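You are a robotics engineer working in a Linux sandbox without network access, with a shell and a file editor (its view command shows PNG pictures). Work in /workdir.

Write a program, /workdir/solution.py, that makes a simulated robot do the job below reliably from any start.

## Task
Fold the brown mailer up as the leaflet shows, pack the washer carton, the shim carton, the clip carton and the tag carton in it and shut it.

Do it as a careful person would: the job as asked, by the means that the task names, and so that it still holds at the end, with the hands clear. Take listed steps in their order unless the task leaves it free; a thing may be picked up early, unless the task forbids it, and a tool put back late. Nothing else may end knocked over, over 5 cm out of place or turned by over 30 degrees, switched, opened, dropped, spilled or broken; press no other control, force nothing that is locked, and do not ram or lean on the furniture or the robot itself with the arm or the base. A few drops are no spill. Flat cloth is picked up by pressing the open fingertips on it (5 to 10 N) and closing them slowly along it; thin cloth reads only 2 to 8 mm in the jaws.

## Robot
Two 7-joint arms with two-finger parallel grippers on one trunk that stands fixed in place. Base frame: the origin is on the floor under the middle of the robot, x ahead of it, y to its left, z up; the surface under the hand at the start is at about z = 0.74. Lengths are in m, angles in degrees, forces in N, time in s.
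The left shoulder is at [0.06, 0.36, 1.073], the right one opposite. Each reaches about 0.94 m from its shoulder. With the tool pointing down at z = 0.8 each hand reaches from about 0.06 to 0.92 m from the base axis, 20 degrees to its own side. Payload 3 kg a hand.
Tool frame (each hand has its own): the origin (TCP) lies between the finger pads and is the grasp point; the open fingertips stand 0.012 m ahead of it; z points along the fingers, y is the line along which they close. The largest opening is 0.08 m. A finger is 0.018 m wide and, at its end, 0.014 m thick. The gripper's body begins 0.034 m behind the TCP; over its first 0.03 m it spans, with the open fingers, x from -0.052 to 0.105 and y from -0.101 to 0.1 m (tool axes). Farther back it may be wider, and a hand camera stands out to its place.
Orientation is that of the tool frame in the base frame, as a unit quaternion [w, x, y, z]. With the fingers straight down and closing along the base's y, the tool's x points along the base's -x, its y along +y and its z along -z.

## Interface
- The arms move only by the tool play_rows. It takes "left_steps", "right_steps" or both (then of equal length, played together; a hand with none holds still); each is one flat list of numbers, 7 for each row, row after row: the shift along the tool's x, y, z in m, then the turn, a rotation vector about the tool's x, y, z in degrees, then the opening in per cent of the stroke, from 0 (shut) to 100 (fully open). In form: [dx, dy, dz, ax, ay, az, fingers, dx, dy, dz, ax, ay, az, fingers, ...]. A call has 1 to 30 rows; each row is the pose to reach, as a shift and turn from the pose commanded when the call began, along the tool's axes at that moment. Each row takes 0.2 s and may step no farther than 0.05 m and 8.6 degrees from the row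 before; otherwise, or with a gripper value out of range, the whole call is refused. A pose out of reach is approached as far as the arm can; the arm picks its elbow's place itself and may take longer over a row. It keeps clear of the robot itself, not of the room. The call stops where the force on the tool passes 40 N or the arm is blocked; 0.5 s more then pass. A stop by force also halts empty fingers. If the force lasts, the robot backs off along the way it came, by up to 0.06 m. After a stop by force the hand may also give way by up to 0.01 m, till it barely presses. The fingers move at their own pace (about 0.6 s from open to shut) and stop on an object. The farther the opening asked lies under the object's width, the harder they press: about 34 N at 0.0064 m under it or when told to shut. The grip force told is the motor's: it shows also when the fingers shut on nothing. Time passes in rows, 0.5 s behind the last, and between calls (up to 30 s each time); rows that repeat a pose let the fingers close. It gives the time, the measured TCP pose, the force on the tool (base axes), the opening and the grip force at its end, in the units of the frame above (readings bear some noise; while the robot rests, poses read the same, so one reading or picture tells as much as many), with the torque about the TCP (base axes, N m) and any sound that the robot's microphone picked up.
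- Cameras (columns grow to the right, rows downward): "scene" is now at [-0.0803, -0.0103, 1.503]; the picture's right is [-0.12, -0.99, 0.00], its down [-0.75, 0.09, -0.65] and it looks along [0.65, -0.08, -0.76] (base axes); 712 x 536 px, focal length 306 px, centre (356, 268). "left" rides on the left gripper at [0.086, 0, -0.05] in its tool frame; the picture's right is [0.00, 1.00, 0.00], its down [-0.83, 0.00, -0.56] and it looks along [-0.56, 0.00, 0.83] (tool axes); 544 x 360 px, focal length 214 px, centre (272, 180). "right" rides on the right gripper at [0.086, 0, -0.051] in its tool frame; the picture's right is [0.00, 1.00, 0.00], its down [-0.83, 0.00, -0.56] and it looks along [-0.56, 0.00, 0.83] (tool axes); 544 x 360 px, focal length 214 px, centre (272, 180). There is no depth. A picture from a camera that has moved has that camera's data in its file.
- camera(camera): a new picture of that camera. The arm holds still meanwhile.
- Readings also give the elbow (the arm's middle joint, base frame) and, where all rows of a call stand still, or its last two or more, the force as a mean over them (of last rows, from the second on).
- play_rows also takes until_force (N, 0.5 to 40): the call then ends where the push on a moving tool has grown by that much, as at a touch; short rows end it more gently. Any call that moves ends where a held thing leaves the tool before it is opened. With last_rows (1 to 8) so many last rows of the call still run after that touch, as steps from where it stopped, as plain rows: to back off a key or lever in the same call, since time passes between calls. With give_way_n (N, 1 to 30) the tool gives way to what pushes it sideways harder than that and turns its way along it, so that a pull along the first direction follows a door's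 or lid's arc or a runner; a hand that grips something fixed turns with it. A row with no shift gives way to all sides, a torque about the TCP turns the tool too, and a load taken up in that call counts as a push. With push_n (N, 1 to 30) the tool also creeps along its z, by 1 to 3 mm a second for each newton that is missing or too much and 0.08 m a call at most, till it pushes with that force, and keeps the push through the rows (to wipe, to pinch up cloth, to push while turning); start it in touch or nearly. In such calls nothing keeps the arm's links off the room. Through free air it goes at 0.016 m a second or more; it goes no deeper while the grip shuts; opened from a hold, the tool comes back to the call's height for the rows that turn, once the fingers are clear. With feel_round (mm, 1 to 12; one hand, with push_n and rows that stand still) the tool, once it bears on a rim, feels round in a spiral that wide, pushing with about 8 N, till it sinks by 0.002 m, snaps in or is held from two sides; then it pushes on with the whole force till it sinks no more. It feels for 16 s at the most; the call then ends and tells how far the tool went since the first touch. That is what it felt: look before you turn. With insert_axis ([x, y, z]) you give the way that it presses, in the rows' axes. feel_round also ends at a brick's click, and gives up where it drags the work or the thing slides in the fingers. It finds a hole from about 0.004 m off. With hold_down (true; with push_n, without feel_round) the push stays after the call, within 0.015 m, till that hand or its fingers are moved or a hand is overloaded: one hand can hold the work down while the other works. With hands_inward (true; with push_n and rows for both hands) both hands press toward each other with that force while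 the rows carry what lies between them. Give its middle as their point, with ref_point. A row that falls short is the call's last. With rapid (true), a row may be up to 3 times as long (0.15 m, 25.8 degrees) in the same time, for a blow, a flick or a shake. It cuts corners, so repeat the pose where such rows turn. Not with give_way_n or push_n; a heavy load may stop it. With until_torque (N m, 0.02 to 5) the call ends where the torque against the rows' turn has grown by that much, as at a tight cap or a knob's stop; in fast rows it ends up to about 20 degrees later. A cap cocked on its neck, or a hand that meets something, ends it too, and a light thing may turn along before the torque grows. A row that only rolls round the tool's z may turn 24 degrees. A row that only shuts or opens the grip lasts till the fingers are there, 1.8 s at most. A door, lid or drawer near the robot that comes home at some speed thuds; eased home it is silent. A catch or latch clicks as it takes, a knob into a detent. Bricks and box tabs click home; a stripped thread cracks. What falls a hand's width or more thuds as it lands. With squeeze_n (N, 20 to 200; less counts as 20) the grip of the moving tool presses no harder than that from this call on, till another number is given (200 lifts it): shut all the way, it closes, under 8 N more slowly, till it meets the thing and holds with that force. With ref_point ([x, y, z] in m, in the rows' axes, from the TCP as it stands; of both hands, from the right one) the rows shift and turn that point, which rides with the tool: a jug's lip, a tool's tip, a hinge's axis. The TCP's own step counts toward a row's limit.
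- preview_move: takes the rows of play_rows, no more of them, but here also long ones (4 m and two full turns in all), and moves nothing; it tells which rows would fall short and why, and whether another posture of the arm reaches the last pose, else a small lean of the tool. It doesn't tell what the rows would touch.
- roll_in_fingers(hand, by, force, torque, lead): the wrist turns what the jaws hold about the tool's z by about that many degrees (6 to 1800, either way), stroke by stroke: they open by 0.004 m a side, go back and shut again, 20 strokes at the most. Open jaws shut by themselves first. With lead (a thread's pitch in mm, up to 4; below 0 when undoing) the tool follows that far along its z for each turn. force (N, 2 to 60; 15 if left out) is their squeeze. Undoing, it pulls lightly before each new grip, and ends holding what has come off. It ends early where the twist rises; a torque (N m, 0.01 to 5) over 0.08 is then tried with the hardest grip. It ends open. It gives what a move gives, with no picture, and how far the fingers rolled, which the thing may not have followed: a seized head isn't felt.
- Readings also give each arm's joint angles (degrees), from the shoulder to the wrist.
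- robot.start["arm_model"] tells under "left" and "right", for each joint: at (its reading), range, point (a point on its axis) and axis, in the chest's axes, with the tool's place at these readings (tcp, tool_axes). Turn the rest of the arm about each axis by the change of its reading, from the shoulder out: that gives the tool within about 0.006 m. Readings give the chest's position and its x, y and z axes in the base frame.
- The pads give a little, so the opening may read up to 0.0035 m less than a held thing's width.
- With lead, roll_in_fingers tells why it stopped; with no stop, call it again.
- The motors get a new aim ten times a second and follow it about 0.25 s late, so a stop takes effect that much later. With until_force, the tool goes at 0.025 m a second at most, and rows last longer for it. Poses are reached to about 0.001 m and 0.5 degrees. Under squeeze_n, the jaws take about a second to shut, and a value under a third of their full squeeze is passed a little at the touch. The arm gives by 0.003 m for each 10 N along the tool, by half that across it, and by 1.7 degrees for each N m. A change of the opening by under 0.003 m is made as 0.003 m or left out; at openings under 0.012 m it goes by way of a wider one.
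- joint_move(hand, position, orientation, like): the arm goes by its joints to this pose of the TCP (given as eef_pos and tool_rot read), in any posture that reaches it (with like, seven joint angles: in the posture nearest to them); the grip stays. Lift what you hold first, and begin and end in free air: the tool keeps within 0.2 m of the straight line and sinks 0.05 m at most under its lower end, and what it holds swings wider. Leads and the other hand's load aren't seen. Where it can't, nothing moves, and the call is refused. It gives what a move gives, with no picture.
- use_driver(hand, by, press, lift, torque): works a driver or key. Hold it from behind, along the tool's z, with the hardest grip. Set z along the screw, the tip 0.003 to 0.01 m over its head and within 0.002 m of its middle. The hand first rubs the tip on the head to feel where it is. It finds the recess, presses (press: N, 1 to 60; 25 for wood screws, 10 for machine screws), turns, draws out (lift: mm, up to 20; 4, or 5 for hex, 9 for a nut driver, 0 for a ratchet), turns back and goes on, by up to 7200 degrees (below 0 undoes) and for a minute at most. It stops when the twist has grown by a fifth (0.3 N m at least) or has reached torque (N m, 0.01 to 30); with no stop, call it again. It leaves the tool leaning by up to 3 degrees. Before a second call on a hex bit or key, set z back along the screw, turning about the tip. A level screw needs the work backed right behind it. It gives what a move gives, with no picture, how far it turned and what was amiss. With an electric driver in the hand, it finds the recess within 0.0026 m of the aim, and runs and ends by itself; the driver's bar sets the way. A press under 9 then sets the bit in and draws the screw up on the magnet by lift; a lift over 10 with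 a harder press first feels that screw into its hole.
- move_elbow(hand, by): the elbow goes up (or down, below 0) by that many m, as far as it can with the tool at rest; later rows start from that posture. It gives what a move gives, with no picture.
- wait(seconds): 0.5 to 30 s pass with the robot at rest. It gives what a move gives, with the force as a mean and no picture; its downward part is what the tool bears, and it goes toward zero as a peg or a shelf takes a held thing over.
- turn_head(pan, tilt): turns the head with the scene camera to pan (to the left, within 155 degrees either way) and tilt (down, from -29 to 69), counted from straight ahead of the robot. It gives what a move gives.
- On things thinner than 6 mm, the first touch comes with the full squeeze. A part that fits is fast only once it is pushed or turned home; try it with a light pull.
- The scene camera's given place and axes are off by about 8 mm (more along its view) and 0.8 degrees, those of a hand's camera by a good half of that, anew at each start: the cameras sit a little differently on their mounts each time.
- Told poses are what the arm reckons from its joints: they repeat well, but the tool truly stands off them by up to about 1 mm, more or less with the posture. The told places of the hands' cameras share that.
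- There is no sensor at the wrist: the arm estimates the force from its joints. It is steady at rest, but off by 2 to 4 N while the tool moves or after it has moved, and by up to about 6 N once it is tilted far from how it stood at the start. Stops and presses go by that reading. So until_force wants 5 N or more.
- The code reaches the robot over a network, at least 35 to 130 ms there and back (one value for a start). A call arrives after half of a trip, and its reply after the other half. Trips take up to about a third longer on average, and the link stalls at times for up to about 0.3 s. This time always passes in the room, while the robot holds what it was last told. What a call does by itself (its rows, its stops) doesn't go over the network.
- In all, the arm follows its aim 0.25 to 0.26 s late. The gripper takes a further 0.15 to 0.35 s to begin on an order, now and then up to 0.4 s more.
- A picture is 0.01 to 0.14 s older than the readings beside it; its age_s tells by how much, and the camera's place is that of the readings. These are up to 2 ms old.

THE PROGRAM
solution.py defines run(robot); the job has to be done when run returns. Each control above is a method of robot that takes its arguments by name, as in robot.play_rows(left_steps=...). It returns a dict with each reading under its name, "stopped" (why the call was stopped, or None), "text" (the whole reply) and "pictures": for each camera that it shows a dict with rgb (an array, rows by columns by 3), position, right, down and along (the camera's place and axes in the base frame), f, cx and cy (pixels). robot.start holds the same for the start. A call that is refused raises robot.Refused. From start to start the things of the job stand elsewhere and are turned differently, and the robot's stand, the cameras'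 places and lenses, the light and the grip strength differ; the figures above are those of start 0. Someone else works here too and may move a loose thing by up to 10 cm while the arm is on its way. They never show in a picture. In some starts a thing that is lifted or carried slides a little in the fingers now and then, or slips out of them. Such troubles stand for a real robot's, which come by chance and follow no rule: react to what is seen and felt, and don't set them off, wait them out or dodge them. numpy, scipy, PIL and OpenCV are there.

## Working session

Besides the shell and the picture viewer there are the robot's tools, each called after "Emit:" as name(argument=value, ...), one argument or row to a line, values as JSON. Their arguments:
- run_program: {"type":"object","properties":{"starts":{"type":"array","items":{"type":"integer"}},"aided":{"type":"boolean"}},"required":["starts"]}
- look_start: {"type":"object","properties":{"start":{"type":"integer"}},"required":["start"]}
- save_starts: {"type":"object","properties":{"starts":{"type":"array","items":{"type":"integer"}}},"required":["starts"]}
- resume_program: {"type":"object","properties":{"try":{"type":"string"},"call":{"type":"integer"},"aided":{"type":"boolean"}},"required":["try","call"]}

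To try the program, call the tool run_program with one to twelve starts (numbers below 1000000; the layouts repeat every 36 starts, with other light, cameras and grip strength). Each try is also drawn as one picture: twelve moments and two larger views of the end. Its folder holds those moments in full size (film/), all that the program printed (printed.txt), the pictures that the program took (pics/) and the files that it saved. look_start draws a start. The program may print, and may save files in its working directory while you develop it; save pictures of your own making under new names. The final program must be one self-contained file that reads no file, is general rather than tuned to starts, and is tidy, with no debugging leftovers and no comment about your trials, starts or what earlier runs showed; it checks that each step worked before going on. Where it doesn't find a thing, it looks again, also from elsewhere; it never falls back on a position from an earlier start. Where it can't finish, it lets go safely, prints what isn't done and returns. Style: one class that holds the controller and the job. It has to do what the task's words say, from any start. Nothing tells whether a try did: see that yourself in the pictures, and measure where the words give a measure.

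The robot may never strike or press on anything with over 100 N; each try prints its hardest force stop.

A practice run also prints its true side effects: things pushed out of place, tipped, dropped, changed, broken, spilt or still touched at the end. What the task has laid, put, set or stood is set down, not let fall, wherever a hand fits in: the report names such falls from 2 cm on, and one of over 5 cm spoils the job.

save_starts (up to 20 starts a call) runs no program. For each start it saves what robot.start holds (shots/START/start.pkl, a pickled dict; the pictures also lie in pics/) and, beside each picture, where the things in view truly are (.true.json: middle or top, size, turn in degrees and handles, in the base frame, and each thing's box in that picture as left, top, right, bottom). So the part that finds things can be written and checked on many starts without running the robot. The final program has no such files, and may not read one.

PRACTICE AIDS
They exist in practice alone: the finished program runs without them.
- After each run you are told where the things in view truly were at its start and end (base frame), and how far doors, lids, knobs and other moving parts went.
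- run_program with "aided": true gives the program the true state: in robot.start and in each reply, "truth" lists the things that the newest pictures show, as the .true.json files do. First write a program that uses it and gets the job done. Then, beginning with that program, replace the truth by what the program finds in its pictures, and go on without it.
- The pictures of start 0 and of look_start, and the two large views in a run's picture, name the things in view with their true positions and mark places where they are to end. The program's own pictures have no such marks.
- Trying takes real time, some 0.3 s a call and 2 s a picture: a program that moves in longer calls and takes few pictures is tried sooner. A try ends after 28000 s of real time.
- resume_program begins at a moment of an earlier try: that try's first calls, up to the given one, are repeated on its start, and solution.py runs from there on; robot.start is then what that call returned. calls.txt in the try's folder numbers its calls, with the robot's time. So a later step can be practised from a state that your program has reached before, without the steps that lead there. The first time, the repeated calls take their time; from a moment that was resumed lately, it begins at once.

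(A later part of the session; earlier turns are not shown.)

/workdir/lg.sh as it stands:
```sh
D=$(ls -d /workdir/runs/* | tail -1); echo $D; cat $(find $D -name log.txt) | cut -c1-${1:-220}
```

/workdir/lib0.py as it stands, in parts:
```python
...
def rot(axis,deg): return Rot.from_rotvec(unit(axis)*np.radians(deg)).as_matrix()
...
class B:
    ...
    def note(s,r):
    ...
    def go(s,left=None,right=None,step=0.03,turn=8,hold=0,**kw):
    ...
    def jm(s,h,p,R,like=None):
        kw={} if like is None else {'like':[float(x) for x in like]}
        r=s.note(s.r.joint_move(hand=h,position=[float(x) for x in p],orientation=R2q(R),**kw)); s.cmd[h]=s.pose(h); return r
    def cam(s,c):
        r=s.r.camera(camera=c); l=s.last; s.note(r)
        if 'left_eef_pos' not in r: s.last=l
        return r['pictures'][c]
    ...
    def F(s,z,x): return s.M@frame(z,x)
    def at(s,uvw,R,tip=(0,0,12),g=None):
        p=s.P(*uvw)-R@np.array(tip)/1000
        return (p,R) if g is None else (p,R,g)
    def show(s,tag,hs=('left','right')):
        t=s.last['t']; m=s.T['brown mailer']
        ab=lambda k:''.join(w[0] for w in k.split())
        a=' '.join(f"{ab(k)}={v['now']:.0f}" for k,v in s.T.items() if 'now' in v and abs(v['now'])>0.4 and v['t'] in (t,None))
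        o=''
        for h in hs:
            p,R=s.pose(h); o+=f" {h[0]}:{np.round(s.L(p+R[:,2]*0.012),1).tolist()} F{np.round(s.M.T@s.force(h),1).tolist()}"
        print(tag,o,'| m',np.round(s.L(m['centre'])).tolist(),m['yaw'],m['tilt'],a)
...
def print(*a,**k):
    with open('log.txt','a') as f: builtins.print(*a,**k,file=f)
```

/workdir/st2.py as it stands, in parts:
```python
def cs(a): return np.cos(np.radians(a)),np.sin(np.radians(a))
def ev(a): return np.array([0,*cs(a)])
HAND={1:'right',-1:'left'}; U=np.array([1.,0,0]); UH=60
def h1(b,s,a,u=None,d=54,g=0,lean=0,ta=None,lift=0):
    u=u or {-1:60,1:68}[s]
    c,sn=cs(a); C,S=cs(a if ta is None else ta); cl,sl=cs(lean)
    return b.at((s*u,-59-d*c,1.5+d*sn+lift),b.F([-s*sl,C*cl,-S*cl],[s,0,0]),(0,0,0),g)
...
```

```bash
cd /workdir && sh lg.sh 210
```

```text
/workdir/runs/040_start0
[-2.6, -10.5, 35.8, 160.4, 13.4, 28.7, -69.0]
[-0.9, 14.6, -4.2, 138.8, 77.9, 77.2, 27.2]
behind  l:[-126.4, 144.8, 41.7] F[3.3, -1.6, 0.9] | m [0.0, 0.0, 2.0] -90.0 0 rfe=90 rwt=84 riw=95 row=90 fw=90 rbe=90 bw=88 llw=1 lbe=-33
90  l:[-99.1, 47.2, 41.9] F[2.4, 1.2, 0.9] | m [0.0, 0.0, 2.0] -90.0 0 rfe=90 rwt=84 riw=95 row=90 fw=90 rbe=90 llw=1 lbe=90
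in  l:[-70.3, 49.7, 42.0] F[4.1, -0.3, 1.6] | m [0.0, 1.0, 2.0] -90.0 0 rfe=90 rwt=84 riw=95 row=90 fw=90 rbe=90 bw=90 llw=1 lbe=136
sq  l:[-70.5, 52.9, 41.7] F[5.1, 0.1, 0.3] | m [0.0, 0.0, 2.0] -90.0 0 rfe=90 rwt=84 riw=95 row=90 fw=90 rbe=90 bw=90 llw=1 lbe=154
out  l:[-170.4, 47.7, 72.0] F[4.2, -1.4, 2.9] | m [0.0, 0.0, 2.0] -90.0 0 rfe=90 rwt=84 riw=95 row=90 fw=90 rbe=90 bw=90 llw=1 lbe=90
[2.0, 28.9, -0.8, 135.7, 86.3, 72.2, 16.3]
behind  l:[-125.9, -124.1, 41.0] F[3.6, 0.9, 2.1] | m [0.0, 0.0, 2.0] -90.0 0 rfe=90 rwt=84 riw=95 row=90 fw=90 rbe=90 bw=90 llw=1 lbe=90
90  l:[-98.1, -45.7, 41.7] F[4.6, -0.4, 0.1] | m [0.0, 0.0, 2.0] -90.0 0 rfe=90 rwt=84 riw=95 row=90 fw=90 rbe=90 lfe=92 llw=1 lbe=90
in  l:[-70.0, -48.8, 41.6] F[3.1, 0.7, 0.7] | m [0.0, 0.0, 2.0] -90.0 0 rfe=90 rwt=84 riw=95 row=90 fw=90 rbe=90 lfe=136 llw=1 lbe=90
sq  l:[-69.5, -52.3, 41.2] F[3.8, -1.0, 3.2] | m [0.0, 0.0, 2.0] -90.0 0 rfe=90 rwt=84 riw=95 row=90 fw=90 rbe=90 lfe=156 llw=1 lbe=90
out  l:[-169.8, -47.3, 71.3] F[5.2, 1.7, 0.1] | m [0.0, 0.0, 2.0] -90.0 0 rfe=90 rwt=84 riw=95 row=90 fw=90 rbe=90 lfe=91 llw=1 lbe=90
[1.8, 22.5, -0.2, 150.7, 89.4, 72.0, 7.4]
under  l:[-218.7, -81.1, 9.7] F[3.2, 0.6, 0.6] r:[68.1, -59.2, 73.9] F[0.3, 2.5, -0.9] | m [1.0, -0.0, 32.0] -90.0 0 rfe=90 rwt=84 riw=95 row=90 fw=90 rbe=90 lfe=91 bw=90 llw=1 lbe=90 low=1
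35  l:[-198.0, -75.2, 58.4] F[4.6, -0.5, -0.2] r:[68.4, -59.4, 43.7] F[-1.3, 1.8, 1.4] | m [1.0, -0.0, 2.0] -90.0 0 rfe=90 rwt=84 riw=95 row=90 fw=90 rbe=90 lfe=91 lwt=9 liw=8 llw=1 lbe=90 low=27
88  l:[-107.3, -66.4, 107.2] F[2.1, 0.5, 2.1] r:[68.5, -59.5, 43.5] F[-0.2, 1.1, -0.2] | m [1.0, -0.0, 2.0] -90.0 0 rfe=90 rwt=84 riw=95 row=90 fw=90 rbe=90 lfe=91 lwt=7 liw=6 llw=1 lbe=90 low=84
off  l:[-235.6, -67.6, 103.5] F[4.2, 2.1, 2.9] r:[68.2, -59.4, 43.3] F[0.7, 1.2, -0.4] | m [0.0, 0.0, 2.0] -90.0 0 rfe=90 rwt=84 riw=95 row=90 fw=90 rbe=90 bw=90 lwt=1 liw=1 rlw=1 llw=1 lbe=90
[3.9, 0.8, -2.0, 161.7, 77.6, 51.5, 22.6]
ready  l:[-241.1, -0.2, 66.3] F[2.8, -0.6, 0.6] r:[67.7, -59.4, 43.4] F[-0.5, 0.7, -0.1] | m [1.0, -0.0, 2.0] -90.0 0 rfe=90 rwt=84 riw=95 row=90 fw=90 rbe=90 bw=90 lwt=1 liw=1 llw=1 lbe=90 low=41
up  l:[-137.8, 0.2, 102.6] F[1.1, 1.4, 0.3] r:[67.9, -59.2, 43.4] F[0.1, 1.9, 0.5] | m [1.0, 1.0, 2.0] -91.0 0 rfe=90 rwt=84 riw=95 row=90 fw=90 rbe=90 bw=90 lwt=4 liw=3 llw=1 lbe=90 low=87
over  l:[-75.0, -0.3, 60.4] F[0.9, -0.6, 4.4] r:[67.9, -59.2, 43.2] F[0.9, 2.1, -0.9] | m [1.0, 1.0, 2.0] -91.0 0 rfe=90 rwt=84 riw=95 row=90 fw=90 rbe=90 lfe=91 bw=90 lwt=76 liw=12 lbe=90 low=90
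shut  l:[-94.2, 0.7, 25.5] F[1.0, -0.1, 3.0] | m [1.0, 1.0, 2.0] -90.0 0 rfe=90 rwt=84 riw=95 row=90 fw=90 rbe=90 lfe=90 bw=90 lwt=70 liw=110 lbe=90 low=90
    0.0092
   note: {'heard': 'click, click'}
press  l:[-93.2, 0.9, 19.8] F[-1.5, -5.4, 17.5] | m [1.0, 1.0, 2.0] -90.0 0 rfe=90 rwt=84 riw=95 row=90 fw=90 rbe=90 lfe=90 bw=90 lwt=90 liw=91 lbe=90 low=90
done  l:[-94.6, -0.1, 99.3] F[0.2, 0.7, 0.3] r:[67.8, -59.2, 43.2] F[0.1, 0.1, 0.0] | m [1.0, 1.0, 2.0] -90.0 0 rfe=90 rwt=84 riw=95 row=90 fw=90 lfe=90 bw=90 lwt=89 liw=90 llw=1 lbe=90 low=90
[54.6, 11.0, -18.7, 144.0, 7.9, 25.9, 29.3]
```

```bash
cd /workdir
cat > st3.py <<'E'
def wall(b,s,G,w=30,v=-30,du=0): return b.at((s*(94.5+du),v,w),b.F([0,0,-1],[0,-1,0]),g=G/.8)
def hold_wall(b,s):
    h=HAND[s]; b.go(**{h:[wall(b,s,34,110),wall(b,s,34)]},step=.02); b.go(**{h:wall(b,s,0)},hold=5)
def leave_wall(b,s):
    h=HAND[s]; b.go(**{h:wall(b,s,30)},hold=4); b.go(**{h:[wall(b,s,30,100),wall(b,s,30,130,du=90)]},step=.02)
def lidp(lam,u,d,x=0): return np.array([u,59,64.5])+d*ev(lam)+x*ev(lam+90)
def tuck(b,s,lam):
    h=HAND[s]; c,sn=cs(25)
    def p(f,G,out=0):
        t=ev(lam+f); z=-(s*c*U+sn*t); return b.at(lidp(lam,s*64,115)+36*t-out*z,b.F(z,t),(0,0,0),G/.8)
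    b.jm(h,*p(0,50,90)[:2],like=[5,30,2,110,80,65,45]); print(b.last[h+'_joint angles'])
    b.go(**{h:[p(0,60,60),p(0,60)]},step=.02); b.go(**{h:p(0,0)},hold=5); b.show('pinch',[h])
    b.go(**{h:[p(f,0) for f in range(10,116,15)]},turn=5,hold=20); b.show('115',[h]); print(b.last[h+'_joint angles'])
    b.go(**{h:[p(f,0) for f in (100,85,70)]}); b.go(**{h:p(70,30)},hold=4); b.go(**{h:p(70,30,80)},step=.02); b.cam(h); b.cam('scene'); b.show('rest',[h])
    R=b.F(-ev(lam),s*U)
    def q(d,a,e,G=None): return b.at(lidp(lam,s*35,d,(a+e)/2),R,g=(a-e if G is None else G)/.8)
    b.go(**{h:[b.at(lidp(lam,s*130,190,20),b.F(-ev(lam)-s*U,ev(lam))),q(175,31,-10),q(145,31,-10)]}); print(b.last[h+'_joint angles'])
    for A in ((125,31,-10),(112,31,-10),(98,30,-8),(82,25,-4),(80,12,-2),(80,4.5,-1.5,0)):
        b.go(**{h:q(*A)},step=.006,hold=3); b.show(str(A),[h]); print('   ',b.last[h+'_gripper_width'])
    b.note(b.r.wait(seconds=7)); b.cam('scene'); b.show('held',[h])
    b.go(**{h:[q(80,20,-4),q(85,32,-6),q(150,32,-6)]},step=.008); b.cam(h); b.cam('scene'); b.show('tuck',[h])
def lwing(b,s,lam,d=62,r=40):
    h=HAND[s]; c,sn=cs(10); R=b.F(-(s*c*U+sn*ev(lam)),ev(lam))
    def p(u,a,G,g=None): return b.at(lidp(lam,s*u,d,a-G/2),R,g=(G if g is None else g)/.8)
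    b.jm(h,*p(220,-30,40)[:2],like=[5,35,2,115,80,70,45])
    b.go(**{h:[p(170,-40,40),p(122,-40,40)]},step=.02); b.show('behind',[h]); way=[]
    for f in (0,25,45,60,75,90):
        c,sn=cs(f); a=r*sn-1.5*c-14+8*c; way.append(p(87+r*c+1.5*sn+2*(f>0),a,40))
    b.go(**{h:way},step=.008); b.show('90',[h])
    b.go(**{h:p(58,24,32)},step=.006,hold=1); b.show('in',[h])
    b.go(**{h:p(58,7.5,9)},step=.003,hold=3); b.note(b.r.wait(seconds=6)); b.cam('scene'); b.show('sq',[h])
    b.go(**{h:[p(58,24,30),p(125,24,30),p(200,24,30)]},step=.012); b.cam(h); b.cam('scene'); b.show('out',[h])
E
cat > e28.py <<'E'
def main(b):
    b.o=np.array([.444,-.001,.74]); b.M=rot([0,0,1],-90); b.cam('scene')
    b.go(right=h1(b,1,90,g=35),hold=4); b.go(right=[h1(b,1,90,d=110,g=35),h1(b,1,90,u=200,d=150,g=35)],step=.02); b.cam('scene'); b.show('released',[])
    hold_wall(b,-1); b.show('hold')
    tuck(b,1,65); lam=b.T['back wall']['now']+b.T['lid']['now']; print(lam); lwing(b,1,lam)
E
cat lib0.py st2.py st3.py e28.py > solution.py; tail -1 runs/040_start0/calls.txt
```

```text
175 292.6 s camera
```

Emit:
resume_program(
  try="040_start0",
  call=175,
  aided=true,
)

```text
start 0: the program ran to its end; ended at 329 s after 18 calls; force stops 0; side effects: mailer left side is still touched; mailer left inner is still touched; picture: runs/041_start0/film.png
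truly, at the start (base frame, m): brown mailer middle [0.487, -0.1, 0.741], turned -85.0 degrees; washer carton middle [0.525, 0.219, 0.749], turned -28.0 degrees; brown mailer inside top [0.491, -0.099, 0.743], turned -85.0 degrees; shim carton middle [0.692, 0.153, 0.749], turned -98.0 degrees; clip carton middle [0.646, -0.391, 0.749], turned -133.0 degrees; tag carton middle [0.691, -0.298, 0.749], turned -19.0 degrees; brown mailer right inner wall middle [0.505, -0.298, 0.741], turned to 0.0 degrees (shut 90.0, open 0.0); brown mailer right wall top middle [0.502, -0.264, 0.741], turned to 0.0 degrees (shut 90.0, open 0.0); brown mailer right outer wall middle [0.499, -0.229, 0.741], turned to -0.0 degrees (shut 90.0, open 0.0); brown mailer right front ear middle [0.409, -0.228, 0.741], turned to -0.0 degrees (shut 90.0, open 0.0); brown mailer left lid wing middle [0.657, 0.026, 0.741], turned to 0.0 degrees (shut 90.0, open 0.0); brown mailer right back ear middle [0.587, -0.212, 0.741], turned to 0.0 degrees (shut 90.0, open 0.0); brown mailer left back ear middle [0.565, 0.029, 0.741], turned to 0.0 degrees (shut 90.0, open 0.0); knurled nut middle [0.488, -0.465, 0.749], turned -90.0 degrees; brown mailer left inner wall middle [0.469, 0.099, 0.741], turned to 0.0 degrees (shut 90.0, open 0.0); brown mailer left wall top middle [0.472, 0.065, 0.741], turned to 0.0 degrees (shut 90.0, open 0.0)
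truly, at the end (base frame, m): brown mailer middle [0.443, -0.002, 0.742], turned -90.0 degrees; washer carton middle [0.507, 0.253, 0.749], turned -56.0 degrees; brown mailer inside top [0.447, -0.002, 0.743], turned -90.0 degrees; brown mailer left front ear middle [0.41, 0.093, 0.772], turned to 89.5 degrees (shut 90.0, open 0.0); brown mailer left outer wall middle [0.443, 0.096, 0.773], turned to 89.7 degrees (shut 90.0, open 0.0); brown mailer left back ear middle [0.476, 0.093, 0.772], turned to 89.5 degrees (shut 90.0, open 0.0); brown mailer front wall middle [0.384, -0.002, 0.773], turned to 89.8 degrees (shut 90.0, open 0.0); brown mailer back wall middle [0.502, -0.002, 0.773], turned to 89.7 degrees (shut 90.0, open 0.0); brown mailer tuck flap middle [0.534, -0.002, 0.93], turned to 64.9 degrees (shut 90.0, open 0.0); brown mailer left lid wing middle [0.527, 0.108, 0.857], turned to 0.6 degrees (shut 90.0, open 0.0); brown mailer right lid wing middle [0.528, -0.112, 0.857], turned to -1.0 degrees (shut 90.0, open 0.0); brown mailer lid middle [0.527, -0.002, 0.856], turned to -25.2 degrees (shut 90.0, open 0.0); brown mailer right inner wall middle [0.443, -0.093, 0.774], turned to 95.2 degrees (shut 90.0, open 0.0); brown mailer right front ear middle [0.41, -0.097, 0.772], turned to 89.5 degrees (shut 90.0, open 0.0); brown mailer right wall top middle [0.443, -0.097, 0.805], turned to 84.1 degrees (shut 90.0, open 0.0); brown mailer right outer wall middle [0.443, -0.101, 0.773], turned to 89.6 degrees (shut 90.0, open 0.0)
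truly, parts that move: brown mailer right inner wall turns from 90 (shut) to 0 (open) degrees: 0 at the start, 0 to 95.2 on the way, 95.2 at the end; brown mailer right wall top turns from 90 (shut) to 0 (open) degrees: 0 at the start, 0 to 84.1 on the way, 84.1 at the end; brown mailer right outer wall turns from 90 (shut) to 0 (open) degrees: -0 at the start, -0 to 89.6 on the way, 89.6 at the end; brown mailer right front ear turns from 90 (shut) to 0 (open) degrees: -0 at the start, -0 to 89.5 on the way, 89.5 at the end; brown mailer left lid wing turns from 90 (shut) to 0 (open) degrees: 0 at the start, 0 to 0.6 on the way, 0.6 at the end; brown mailer right back ear turns from 90 (shut) to 0 (open) degrees: 0 at the start, 0 to 89.5 on the way, 89.5 at the end; brown mailer left back ear turns from 90 (shut) to 0 (open) degrees: 0 at the start, -33.1 to 153.5 on the way, 89.5 at the end; brown mailer left inner wall turns from 90 (shut) to 0 (open) degrees: 0 at the start, 0 to 110.5 on the way, 91.4 at the end
```

```bash
cd /workdir && sh lg.sh 260 | sed -E 's/ (r|l)(fe|be|wt|iw|ow)=[0-9-]+//g'
```

```text
/workdir/runs/041_start0
released  | m [-1.0, -1.0, 1.0] -90.0 0 fw=90 l=-25 bw=90 rlw=1
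hold  l:[-94.2, -29.7, 30.2] F[1.7, 2.6, 1.3] r:[199.8, -59.0, 139.6] F[-0.1, 0.4, 2.2] | m [1.0, -1.0, 2.0] -90.0 0 fw=90 l=-25 bw=90 rlw=1
[16.4, 19.3, -13.0, 119.1, 72.7, 81.0, 69.0]
pinch  r:[52.6, 120.8, 196.8] F[0.4, -0.8, 1.1] | m [1.0, -1.0, 2.0] -90.0 0 fw=90 l=-25 bw=90 rlw=1
115  r:[52.5, 76.4, 169.2] F[-1.0, -3.3, 6.6] | m [1.0, 1.0, 2.0] -89.0 0 fw=90 l=-22 bw=88 rlw=-10 tf=113
[23.3, 19.8, -4.8, 144.3, 132.7, 80.0, -76.9]
rest  r:[125.2, 61.7, 214.2] F[0.3, 0.7, 1.3] | m [1.0, -1.0, 2.0] -90.0 0 fw=90 l=-25 bw=90 rlw=-1 tf=65 llw=1
   note: {'right hand OOR': 'row 17 (row 17: joint 7 at its end (1 is at the shoulder); short by 0.006 m and 8.0 degrees)'}
ABORT  l:[-94.1, -29.5, 30.2] F[0.6, 1.7, 0.9] r:[104.6, 125.2, 238.8] F[0.1, -0.1, 0.5] | m [1.0, -1.0, 2.0] -90.0 0 fw=90 l=-25 bw=90 rlw=-1 tf=65 llw=1
```

```bash
cd /workdir; ls; cat lib0.py
```

```text
dump.py
e1.py
e10.py
e11.py
e12.py
e13.py
e14.py
e15.py
e16.py
e17.py
e18.py
e19.py
e2.py
e20.py
e21.py
e22.py
e23.py
e24.py
e25.py
e26.py
e27.py
e28.py
e3.py
e4.py
e5.py
e6.py
e7.py
e8.py
e9.py
kin.py
lay.py
lg.sh
lib0.py
m1.png
m2.png
mont.py
pics
runs
shots
solution.py
st1.py
st2.py
st3.py
start0
t1.py
t2.py
t3.py
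t4.py
vis.py
import numpy as np, json, pickle
from scipy.spatial.transform import Rotation as Rot, Slerp
np.set_printoptions(precision=4, suppress=True, linewidth=200)
def unit(v):
    v=np.asarray(v,float); return v/np.linalg.norm(v)
def frame(z,x):
    z=unit(z); x=np.asarray(x,float); x=unit(x-z*(x@z)); return np.column_stack([x,np.cross(z,x),z])
def rot(axis,deg): return Rot.from_rotvec(unit(axis)*np.radians(deg)).as_matrix()
def q2R(q): return Rot.from_quat([q[1],q[2],q[3],q[0]]).as_matrix()
def R2q(R):
    q=Rot.from_matrix(R).as_quat(); return [float(q[3]),float(q[0]),float(q[1]),float(q[2])]
class Abort(Exception): pass
def run(robot):
    try: main(B(robot))
    except Abort: pass
class B:
    strict=True
    def __init__(s,robot):
        s.r=robot; s.last=robot.start; s.cmd={}; s.grip={}; s.T={}
        for h in ('left','right'):
            s.cmd[h]=s.pose(h); w=s.last[h+'_gripper_width']
            s.grip[h]=0 if s.last[h+'_grasp_force']>10 else min(100,max(0,w/0.08*100))
        s.note(s.last)
    def note(s,r):
        s.last=r
        ex={k:v for k,v in r.items() if not (k.startswith(('left_','right_','chest','head')) or 'allow a turn' in k or k in ('t','text','stopped','truth','pictures','arm_model','taken','stops so far'))}
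        if ex: print('   note:',str(ex).replace('out of reach, approached as far as the arm can','OOR')[:170])
        tr=r.get('truth')
        if tr:
            if isinstance(tr,dict): tr=tr.get('things',[])
            for t in tr: s.T[t['name'].replace('brown mailer ','')]=dict(t,t=r.get('t'))
        return r
    def pose(s,h): return np.array(s.last[h+'_eef_pos']),q2R(s.last[h+'_tool_rot'])
    def force(s,h): return np.array(s.last[h+'_wrist_force'])
    def go(s,left=None,right=None,step=0.03,turn=8,hold=0,**kw):
        ways={h:(w if isinstance(w,list) else [w]) for h,w in (('left',left),('right',right)) if w is not None}
        n=max(len(w) for w in ways.values())
        rows={h:[] for h in ways}; cur={h:(*s.cmd[h],s.grip[h]) for h in ways}
        for i in range(n):
            k=1; nxt={}
            for h,w in ways.items():
                t=w[min(i,len(w)-1)]; p,R=np.asarray(t[0],float),t[1]; g=t[2] if len(t)>2 else cur[h][2]
                rv=Rot.from_matrix(cur[h][1].T@R).as_rotvec(); nxt[h]=(p,R,g,rv)
                k=max(k,int(np.ceil(np.linalg.norm(p-cur[h][0])/step-1e-6)),int(np.ceil(np.degrees(np.linalg.norm(rv))/turn-1e-6)))
            for h in ways:
                p,R,g,rv=nxt[h]
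                for j in range(1,k+1):
                    rows[h].append((cur[h][0]+(p-cur[h][0])*j/k,cur[h][1]@Rot.from_rotvec(rv*j/k).as_matrix(),g))
                cur[h]=(p,R,g)
        for h in ways: rows[h]+=[rows[h][-1]]*hold
        N=len(next(iter(rows.values())))
        for a in range(0,N,30):
            args={}
            for h in ways:
                p0,R0=s.cmd[h]; fl=[]
                for p,R,g in rows[h][a:a+30]:
                    fl+=[*(R0.T@(p-p0)),*np.degrees(Rot.from_matrix(R0.T@R).as_rotvec()),g]
                args[h+'_steps']=[float(x) for x in fl]
            r=s.note(s.r.play_rows(**args,**kw))
            for h in ways:
                p,R,g=rows[h][a:a+30][-1]; s.cmd[h]=(p,R); s.grip[h]=g
            for h in ways:
                if r['stopped'] or 'push_n' in kw or 'give_way_n' in kw or any(' hand out of' in k for k in r): s.cmd[h]=s.pose(h)
            if r['stopped'] or any(' hand out of' in k for k in r):
                if 'held thing' in str(r['stopped']) and not kw.get('_again'):
                    rest={h:[(p,R,g) for p,R,g in rows[h][max(a,a+[int(k.split()[3]) for k in r if k.startswith('stopped in row')][0]-1):]] for h in ways}
                    return s.go(**rest,step=.05,turn=8.5,**kw)
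                if s.strict and 'until_force' not in kw: s.cam('scene'); s.show('ABORT'); raise Abort()
                return r
        return r
    def jm(s,h,p,R,like=None):
        kw={} if like is None else {'like':[float(x) for x in like]}
        r=s.note(s.r.joint_move(hand=h,position=[float(x) for x in p],orientation=R2q(R),**kw)); s.cmd[h]=s.pose(h); return r
    def cam(s,c):
        r=s.r.camera(camera=c); l=s.last; s.note(r)
        if 'left_eef_pos' not in r: s.last=l
        return r['pictures'][c]
    def setM(s):
        m=s.T['brown mailer']; s.o=np.array([*m['centre'][:2],0.74]); s.M=rot([0,0,1],m['yaw'])
    def P(s,u,v,w): return s.o+s.M@np.array([u,v,w])/1000
    def L(s,p): return s.M.T@(np.asarray(p)-s.o)*1000
    def F(s,z,x): return s.M@frame(z,x)
    def at(s,uvw,R,tip=(0,0,12),g=None):
        p=s.P(*uvw)-R@np.array(tip)/1000
        return (p,R) if g is None else (p,R,g)
    def show(s,tag,hs=('left','right')):
        t=s.last['t']; m=s.T['brown mailer']
        ab=lambda k:''.join(w[0] for w in k.split())
        a=' '.join(f"{ab(k)}={v['now']:.0f}" for k,v in s.T.items() if 'now' in v and abs(v['now'])>0.4 and v['t'] in (t,None))
        o=''
        for h in hs:
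            p,R=s.pose(h); o+=f" {h[0]}:{np.round(s.L(p+R[:,2]*0.012),1).tolist()} F{np.round(s.M.T@s.force(h),1).tolist()}"
        print(tag,o,'| m',np.round(s.L(m['centre'])).tolist(),m['yaw'],m['tilt'],a)
import builtins
def print(*a,**k):
    with open('log.txt','a') as f: builtins.print(*a,**k,file=f)
```

```bash
cd /workdir; cat st2.py; echo ------; cat st3.py; echo ------; cat e28.py; echo -----; cat st1.py
```

```text
def cs(a): return np.cos(np.radians(a)),np.sin(np.radians(a))
def ev(a): return np.array([0,*cs(a)])
HAND={1:'right',-1:'left'}; U=np.array([1.,0,0]); UH=60
def h1(b,s,a,u=None,d=54,g=0,lean=0,ta=None,lift=0):
    u=u or {-1:60,1:68}[s]
    c,sn=cs(a); C,S=cs(a if ta is None else ta); cl,sl=cs(lean)
    return b.at((s*u,-59-d*c,1.5+d*sn+lift),b.F([-s*sl,C*cl,-S*cl],[s,0,0]),(0,0,0),g)
def fork(b,s,a,ta,p,g=None,u=UH,off=0):
    c,sn=cs(a); C,S=cs(ta); t=np.array([C,-S]); n=np.array([S,C]); cd,sd=cs(ta-a)
    E=np.array([-59-63*c-1.5*sn,1.5+63*sn-1.5*c])
    if g is None: g=(3+p*sd)/cd
    q=E+n*(g/2-off)+t*(p-12)
    return b.at((s*u,q[0],q[1]),b.F([0,C,-S],[s,0,0]),(0,0,0),g/.8)
def front_fork(b):
    T=24; P=21
    p,R,g=fork(b,-1,0,44,-40,45,off=-20)
    b.jm('left',p,R,like=[45,28,5,142,-118,42,75])
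    b.go(left=[fork(b,-1,0,48,-8,45,off=6),fork(b,-1,0,48,P,45,off=4),fork(b,-1,3,T,P,45,off=3)],step=.015,turn=5)
    b.go(left=fork(b,-1,10,T,P,20,off=3),step=.01)
    b.go(left=[fork(b,-1,18,T,P,10,off=1),h1(b,-1,T)],step=.005,hold=4); b.show('pinched',['left'])
    b.go(left=[h1(b,-1,a) for a in (35,50,65,80,95,110,120,126)],turn=6)
    b.note(b.r.wait(seconds=5)); b.show('over',['left'])
def wing(b,tau,beta,lam,g,gam=20,d=42,u=112,dz=0):
    q=np.array([u,-59,1.5+dz])+118*ev(tau)+63*ev(beta)+d*ev(lam); c,s=cs(gam)
    return b.at(q,b.F(-c*U-s*ev(lam),ev(lam)),(0,0,0),g)
def parts(b,*names):
    print('   ',[(k,np.round(b.L(b.T[k]['centre'])).tolist()) for k in names if k in b.T and b.T[k]['t'] in (b.last['t'],None) or k in b.T])
def slide(b,s,x,y,a=90):
    b.o=np.array([x,y,.74]); b.M=rot([0,0,1],-90)
    b.go(**{HAND[s]:h1(b,s,a)},step=.015,turn=5,hold=1)
def ear(b,s,e,t=72,w=42,r=42):
    h=HAND[s]; c,sn=cs(t); R=b.F([-s*sn,0,-c],[0,0,1])
    def p(u,vi,G,dw=0): return b.at((s*u,e*(vi+G/2),w+dw),R,g=G/.8)
    v0=105 if e>0 else 85
    b.go(**{h:[p(175,v0+14,50,40),p(165,v0+14,50),p(126,v0+14,50)]}); b.show('behind',[h])
    way=[]
    for f in (-30,0,25,45,60,75,90):
        c,sn=cs(f); vi=59-r*sn+1.5*c+14; way.append(p(95+r*c+1.5*sn+2*(f>0),vi,50 if f<50 else max(62-vi+(90-f)/3,20)))
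    b.go(**{h:way},step=.01); b.show('90',[h])
    b.go(**{h:[p(97,31,37),p(70,31,37)]},step=.008,hold=1); b.show('in',[h])
    b.go(**{h:[p(70,44,17)]},step=.003,hold=3); b.note(b.r.wait(seconds=5)); b.cam('scene'); b.show('sq',[h])
    b.go(**{h:[p(70,31,32),p(125,31,32),p(170,31,32,30)]},step=.012); b.cam(h); b.show('out',[h])
def side_raise(b,s):
    h=HAND[s]; o=HAND[-s]; c,sn=cs(50); R=b.F([-s*sn,0,-c],[0,0,1])
    def p(u,v,w): return b.at((s*u,v,w),R,(9,0,12),75)
    b.go(**{o:h1(b,-s,90,lift=30),h:p(255,-81,60)},step=.02)
    b.go(**{h:[p(245,-81,17),p(213,-81,17)]},step=.015); b.show('under')
    arc=lambda a:p(98+115*cs(a)[0],-81+a/6,115*cs(a)[1])
    b.go(**{o:[h1(b,-s,90,lift=l) for l in (20,0,0)],h:[arc(a) for a in (15,25,35)]},step=.01); b.show('35')
    b.go(**{h:[arc(a) for a in (45,55,65,75,82,88)]},step=.012,hold=8); b.show('88')
    b.go(**{h:[arc(a) for a in (75,60)]+[p(230,-67,110)]}); b.show('off')
def side_roll(b,s):
    h=HAND[s]
    def p(u,w,t,G):
        c,sn=cs(t); R=b.F([-s*sn,0,-c],[0,-1,0])
        return b.at(np.array([s*u,0,w])+G/2*np.array([s*c,0,-sn]),R,g=G/.8)
    b.go(**{h:[p(235,110,20,55),p(215,75,20,55)]}); b.cam('scene'); b.show('ready')
    b.go(**{h:[p(112+112*cs(a)[0],112*cs(a)[1],20,55) for a in (45,60,75,90)]},step=.015); b.show('up')
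    b.go(**{h:[p(u,w,20,55) for u,w in ((92,108),(72,98),(57,84),(49,70))]},step=.012); b.cam('scene'); b.show('over')
    b.go(**{h:[p(55,52,10,46),p(62,38,3,39),p(64,24,0,37),p(74,24,0,27)]},step=.006,hold=2)
    R=b.F([0,0,-1],[0,-1,0]); q=lambda w,G,u=94.5:b.at((s*u,0,w),R,g=G/.8)
    b.go(**{h:q(25,0,93)},step=.004,hold=6); b.show('shut',[h]); print('   ',b.last[h+'_gripper_width'])
    b.go(**{h:q(25,12)},hold=3); b.go(**{h:q(13,12)},step=.002,hold=3); b.show('press',[h])
    b.go(**{h:q(24,25)},hold=3); b.go(**{h:q(100,25)},hold=2); b.cam(h); b.cam('scene'); b.show('done')
def swap(b):
    b.go(right=[h1(b,1,90,u=110,d=130,g=40),h1(b,1,90,u=68,d=110,g=40),h1(b,1,90,u=68,g=40)],step=.02); b.show('both')
    b.go(right=h1(b,1,90,u=68),hold=5); b.show('pinch')
    b.go(left=h1(b,-1,90,g=12),hold=4); b.show('l12')
    b.go(left=h1(b,-1,90,g=35),hold=4); b.show('l35')
    b.go(left=[h1(b,-1,90,d=110,g=35),h1(b,-1,90,u=170,d=150,g=35)],step=.02); b.show('away')
def back_set(b):
    b.go(left=h1(b,-1,66),right=wing(b,0,136,85,0),step=.004,turn=4)
    x=136
    for i in range(40):
        f=b.force('right')[2]
        if f<24: x=min(158,x+(3 if f<16 else 1.5))
        b.go(right=wing(b,0,x,85,0),step=.002,hold=2); print(x,np.round(b.force('right')[2],1),np.round(b.L(b.pose('right')[0]),1),b.T['right back ear']['now'],b.T['lid']['now'])
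        if x==158 and f<24: break
    b.note(b.r.wait(seconds=6)); b.show('held',['right'])
    b.go(right=[wing(b,0,135,88,0),wing(b,0,115,100,0,dz=1),wing(b,0,104,106,0,dz=2)],step=.01,turn=4,hold=15); b.cam('scene'); b.show('lid',['right'])
    b.go(right=wing(b,0,93,80,0,dz=2),step=.01,turn=4,hold=1); b.show('back',['right'])
    b.go(right=wing(b,0,93,80,60),hold=4)
    b.go(right=wing(b,0,93,80,60,u=200),step=.02); b.cam('right'); b.cam('scene'); b.show('free',[])
------
def wall(b,s,G,w=30,v=-30,du=0): return b.at((s*(94.5+du),v,w),b.F([0,0,-1],[0,-1,0]),g=G/.8)
def hold_wall(b,s):
    h=HAND[s]; b.go(**{h:[wall(b,s,34,110),wall(b,s,34)]},step=.02); b.go(**{h:wall(b,s,0)},hold=5)
def leave_wall(b,s):
    h=HAND[s]; b.go(**{h:wall(b,s,30)},hold=4); b.go(**{h:[wall(b,s,30,100),wall(b,s,30,130,du=90)]},step=.02)
def lidp(lam,u,d,x=0): return np.array([u,59,64.5])+d*ev(lam)+x*ev(lam+90)
def tuck(b,s,lam):
    h=HAND[s]; c,sn=cs(25)
    def p(f,G,out=0):
        t=ev(lam+f); z=-(s*c*U+sn*t); return b.at(lidp(lam,s*64,115)+36*t-out*z,b.F(z,t),(0,0,0),G/.8)
    b.jm(h,*p(0,50,90)[:2],like=[5,30,2,110,80,65,45]); print(b.last[h+'_joint angles'])
    b.go(**{h:[p(0,60,60),p(0,60)]},step=.02); b.go(**{h:p(0,0)},hold=5); b.show('pinch',[h])
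    b.go(**{h:[p(f,0) for f in range(10,116,15)]},turn=5,hold=20); b.show('115',[h]); print(b.last[h+'_joint angles'])
    b.go(**{h:[p(f,0) for f in (100,85,70)]}); b.go(**{h:p(70,30)},hold=4); b.go(**{h:p(70,30,80)},step=.02); b.cam(h); b.cam('scene'); b.show('rest',[h])
    R=b.F(-ev(lam),s*U)
    def q(d,a,e,G=None): return b.at(lidp(lam,s*35,d,(a+e)/2),R,g=(a-e if G is None else G)/.8)
    b.go(**{h:[b.at(lidp(lam,s*130,190,20),b.F(-ev(lam)-s*U,ev(lam))),q(175,31,-10),q(145,31,-10)]}); print(b.last[h+'_joint angles'])
    for A in ((125,31,-10),(112,31,-10),(98,30,-8),(82,25,-4),(80,12,-2),(80,4.5,-1.5,0)):
        b.go(**{h:q(*A)},step=.006,hold=3); b.show(str(A),[h]); print('   ',b.last[h+'_gripper_width'])
    b.note(b.r.wait(seconds=7)); b.cam('scene'); b.show('held',[h])
    b.go(**{h:[q(80,20,-4),q(85,32,-6),q(150,32,-6)]},step=.008); b.cam(h); b.cam('scene'); b.show('tuck',[h])
def lwing(b,s,lam,d=62,r=40):
    h=HAND[s]; c,sn=cs(10); R=b.F(-(s*c*U+sn*ev(lam)),ev(lam))
    def p(u,a,G,g=None): return b.at(lidp(lam,s*u,d,a-G/2),R,g=(G if g is None else g)/.8)
    b.jm(h,*p(220,-30,40)[:2],like=[5,35,2,115,80,70,45])
    b.go(**{h:[p(170,-40,40),p(122,-40,40)]},step=.02); b.show('behind',[h]); way=[]
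    for f in (0,25,45,60,75,90):
        c,sn=cs(f); a=r*sn-1.5*c-14+8*c; way.append(p(87+r*c+1.5*sn+2*(f>0),a,40))
    b.go(**{h:way},step=.008); b.show('90',[h])
    b.go(**{h:p(58,24,32)},step=.006,hold=1); b.show('in',[h])
    b.go(**{h:p(58,7.5,9)},step=.003,hold=3); b.note(b.r.wait(seconds=6)); b.cam('scene'); b.show('sq',[h])
    b.go(**{h:[p(58,24,30),p(125,24,30),p(200,24,30)]},step=.012); b.cam(h); b.cam('scene'); b.show('out',[h])
------
def main(b):
    b.o=np.array([.444,-.001,.74]); b.M=rot([0,0,1],-90); b.cam('scene')
    b.go(right=h1(b,1,90,g=35),hold=4); b.go(right=[h1(b,1,90,d=110,g=35),h1(b,1,90,u=200,d=150,g=35)],step=.02); b.cam('scene'); b.show('released',[])
    hold_wall(b,-1); b.show('hold')
    tuck(b,1,65); lam=b.T['back wall']['now']+b.T['lid']['now']; print(lam); lwing(b,1,lam)
-----
def cs(a): return np.cos(np.radians(a)),np.sin(np.radians(a))
HAND={1:'right',-1:'left'}
def drag(b,x,y):
    for i in range(5):
        b.cam('scene'); b.setM(); m=b.T['brown mailer']
        if np.hypot(m['centre'][0]-x,m['centre'][1]-y)<.004 and abs(m['yaw']+90)<1.5: break
        R=b.F([0,0,-1],[0,-1,0])
        b.go(left=[b.at((0,0,80),R,g=100),b.at((0,0,10),R)])
        b.go(left=b.at((0,0,-3),R),step=.004)
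        b.o=np.array([x,y,.74]); b.M=rot([0,0,1],-90); R=b.F([0,0,-1],[0,-1,0])
        b.go(left=b.at((0,0,-3),R),step=.002,turn=1.2); b.show('dragged',['left'])
        b.go(left=b.at((0,0,80),R))
def front_lift(b):
    RR=b.F([0,0,-1],[0,-1,0]); tip=(-9,0,12); U=35
    RL=b.F([0,-.45,-.89],[0,1,0]); tl=(9,0,12)
    b.go(left=[b.at((-20,20,80),b.F([0,0,-1],[-1,0,0])),b.at((-25,25,60),RL,tl),b.at((-25,25,10),RL,tl)])
    b.go(left=b.at((-25,25,-2),RL,tl),step=.004)
    b.go(right=[b.at((U+60,-140,120),RR,tip,0),b.at((U,-134,40),RR,tip),b.at((U,-134,-16),RR,tip)]); b.show('under')
    def pt(a):
        c,s=cs(a); return (U,-59-63*c-1.5*s+2*c,1.5+63*s-17)
    b.go(right=b.at(pt(0),RR,tip),step=.005); b.show('touch')
    b.go(right=[b.at(pt(a),RR,tip) for a in range(10,86,15)]); b.show('up')
    b.note(b.r.wait(seconds=3))
    b.go(right=[b.at((U,-115,50),RR,tip),b.at((U+40,-130,110),RR,tip),b.at((200,-100,150),RR,tip)])
    b.go(left=b.at((-25,25,120),RL,tl)); b.show('free')
def h1(b,s,a,u=45,d=57,g=0,lean=0,ta=None,lift=0):
    c,sn=cs(a); C,S=cs(a if ta is None else ta); cl,sl=cs(lean)
    return b.at((s*u,-59-d*c,1.5+d*sn+lift),b.F([-s*sl,C*cl,-S*cl],[s,0,0]),(0,0,0),g)
def overfold(b):
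    b.go(left=[h1(b,-1,75,d=120,g=60,ta=88),h1(b,-1,55,d=80,g=60,ta=88),h1(b,-1,55,d=50,g=60,ta=88)]); b.show('fork',['left'])
    b.go(left=[h1(b,-1,70,d=55,g=30,ta=88),h1(b,-1,88,d=57,g=0)],step=.006,hold=4); b.show('pinched',['left'])
    b.go(left=[h1(b,-1,a) for a in (100,110,120,128)]); b.note(b.r.wait(seconds=6)); b.show('over',['left'])
    b.go(left=[h1(b,-1,a) for a in (120,110,100,90)])
    b.go(left=h1(b,-1,90,g=100),hold=2); b.show('rest',['left'])
    b.go(left=h1(b,-1,90,g=0),hold=4)

def fork(b,s,a,ta,p,g=None,u=45,off=0):
    c,sn=cs(a); C,S=cs(ta); t=np.array([C,-S]); n=np.array([S,C]); cd,sd=cs(ta-a)
    E=np.array([-59-63*c-1.5*sn,1.5+63*sn-1.5*c])
    if g is None: g=(3+p*sd)/cd
    q=E+n*(g/2-off)+t*(p-12)
    return b.at((s*u,q[0],q[1]),b.F([0,C,-S],[s,0,0]),(0,0,0),g/.8)
def front_fork(b):
    T=24; P=21
    p,R,g=fork(b,-1,0,44,-40,45,off=-20)
    b.jm('left',p,R,like=[45,28,5,142,-118,42,75]); print(b.last['left_joint angles'])
    b.go(left=[fork(b,-1,0,48,-8,45,off=6),fork(b,-1,0,48,P,45,off=4),fork(b,-1,3,T,P,45,off=3)],step=.015,turn=5); b.show('under',['left']); print(b.last['left_joint angles'])
    b.go(left=fork(b,-1,10,T,P,20,off=3),step=.01); b.show('near',['left'])
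    b.go(left=[fork(b,-1,18,T,P,10,off=1),h1(b,-1,T,d=54,g=0)],step=.005,hold=4); b.show('pinched',['left'])
    for A in ((35,50,65),(80,95,110,120,128)):
        b.go(left=[h1(b,-1,a,d=54+3*max(0,a-90)/38) for a in A],turn=5); b.show('up',['left']); print(b.last['left_joint angles'])
    b.note(b.r.wait(seconds=6)); b.show('over',['left'])
    b.go(left=[h1(b,-1,a,d=55) for a in (120,110,100,90)])
    b.go(left=h1(b,-1,90,g=100),hold=2); b.show('rest',['left'])
    b.go(left=h1(b,-1,90,g=0),hold=4)
def slide(b,s,x,y,a=90):
    b.o=np.array([x,y,.74]); b.M=rot([0,0,1],-90)
    b.go(**{HAND[s]:h1(b,s,a)},step=.015,turn=4,hold=1)
```

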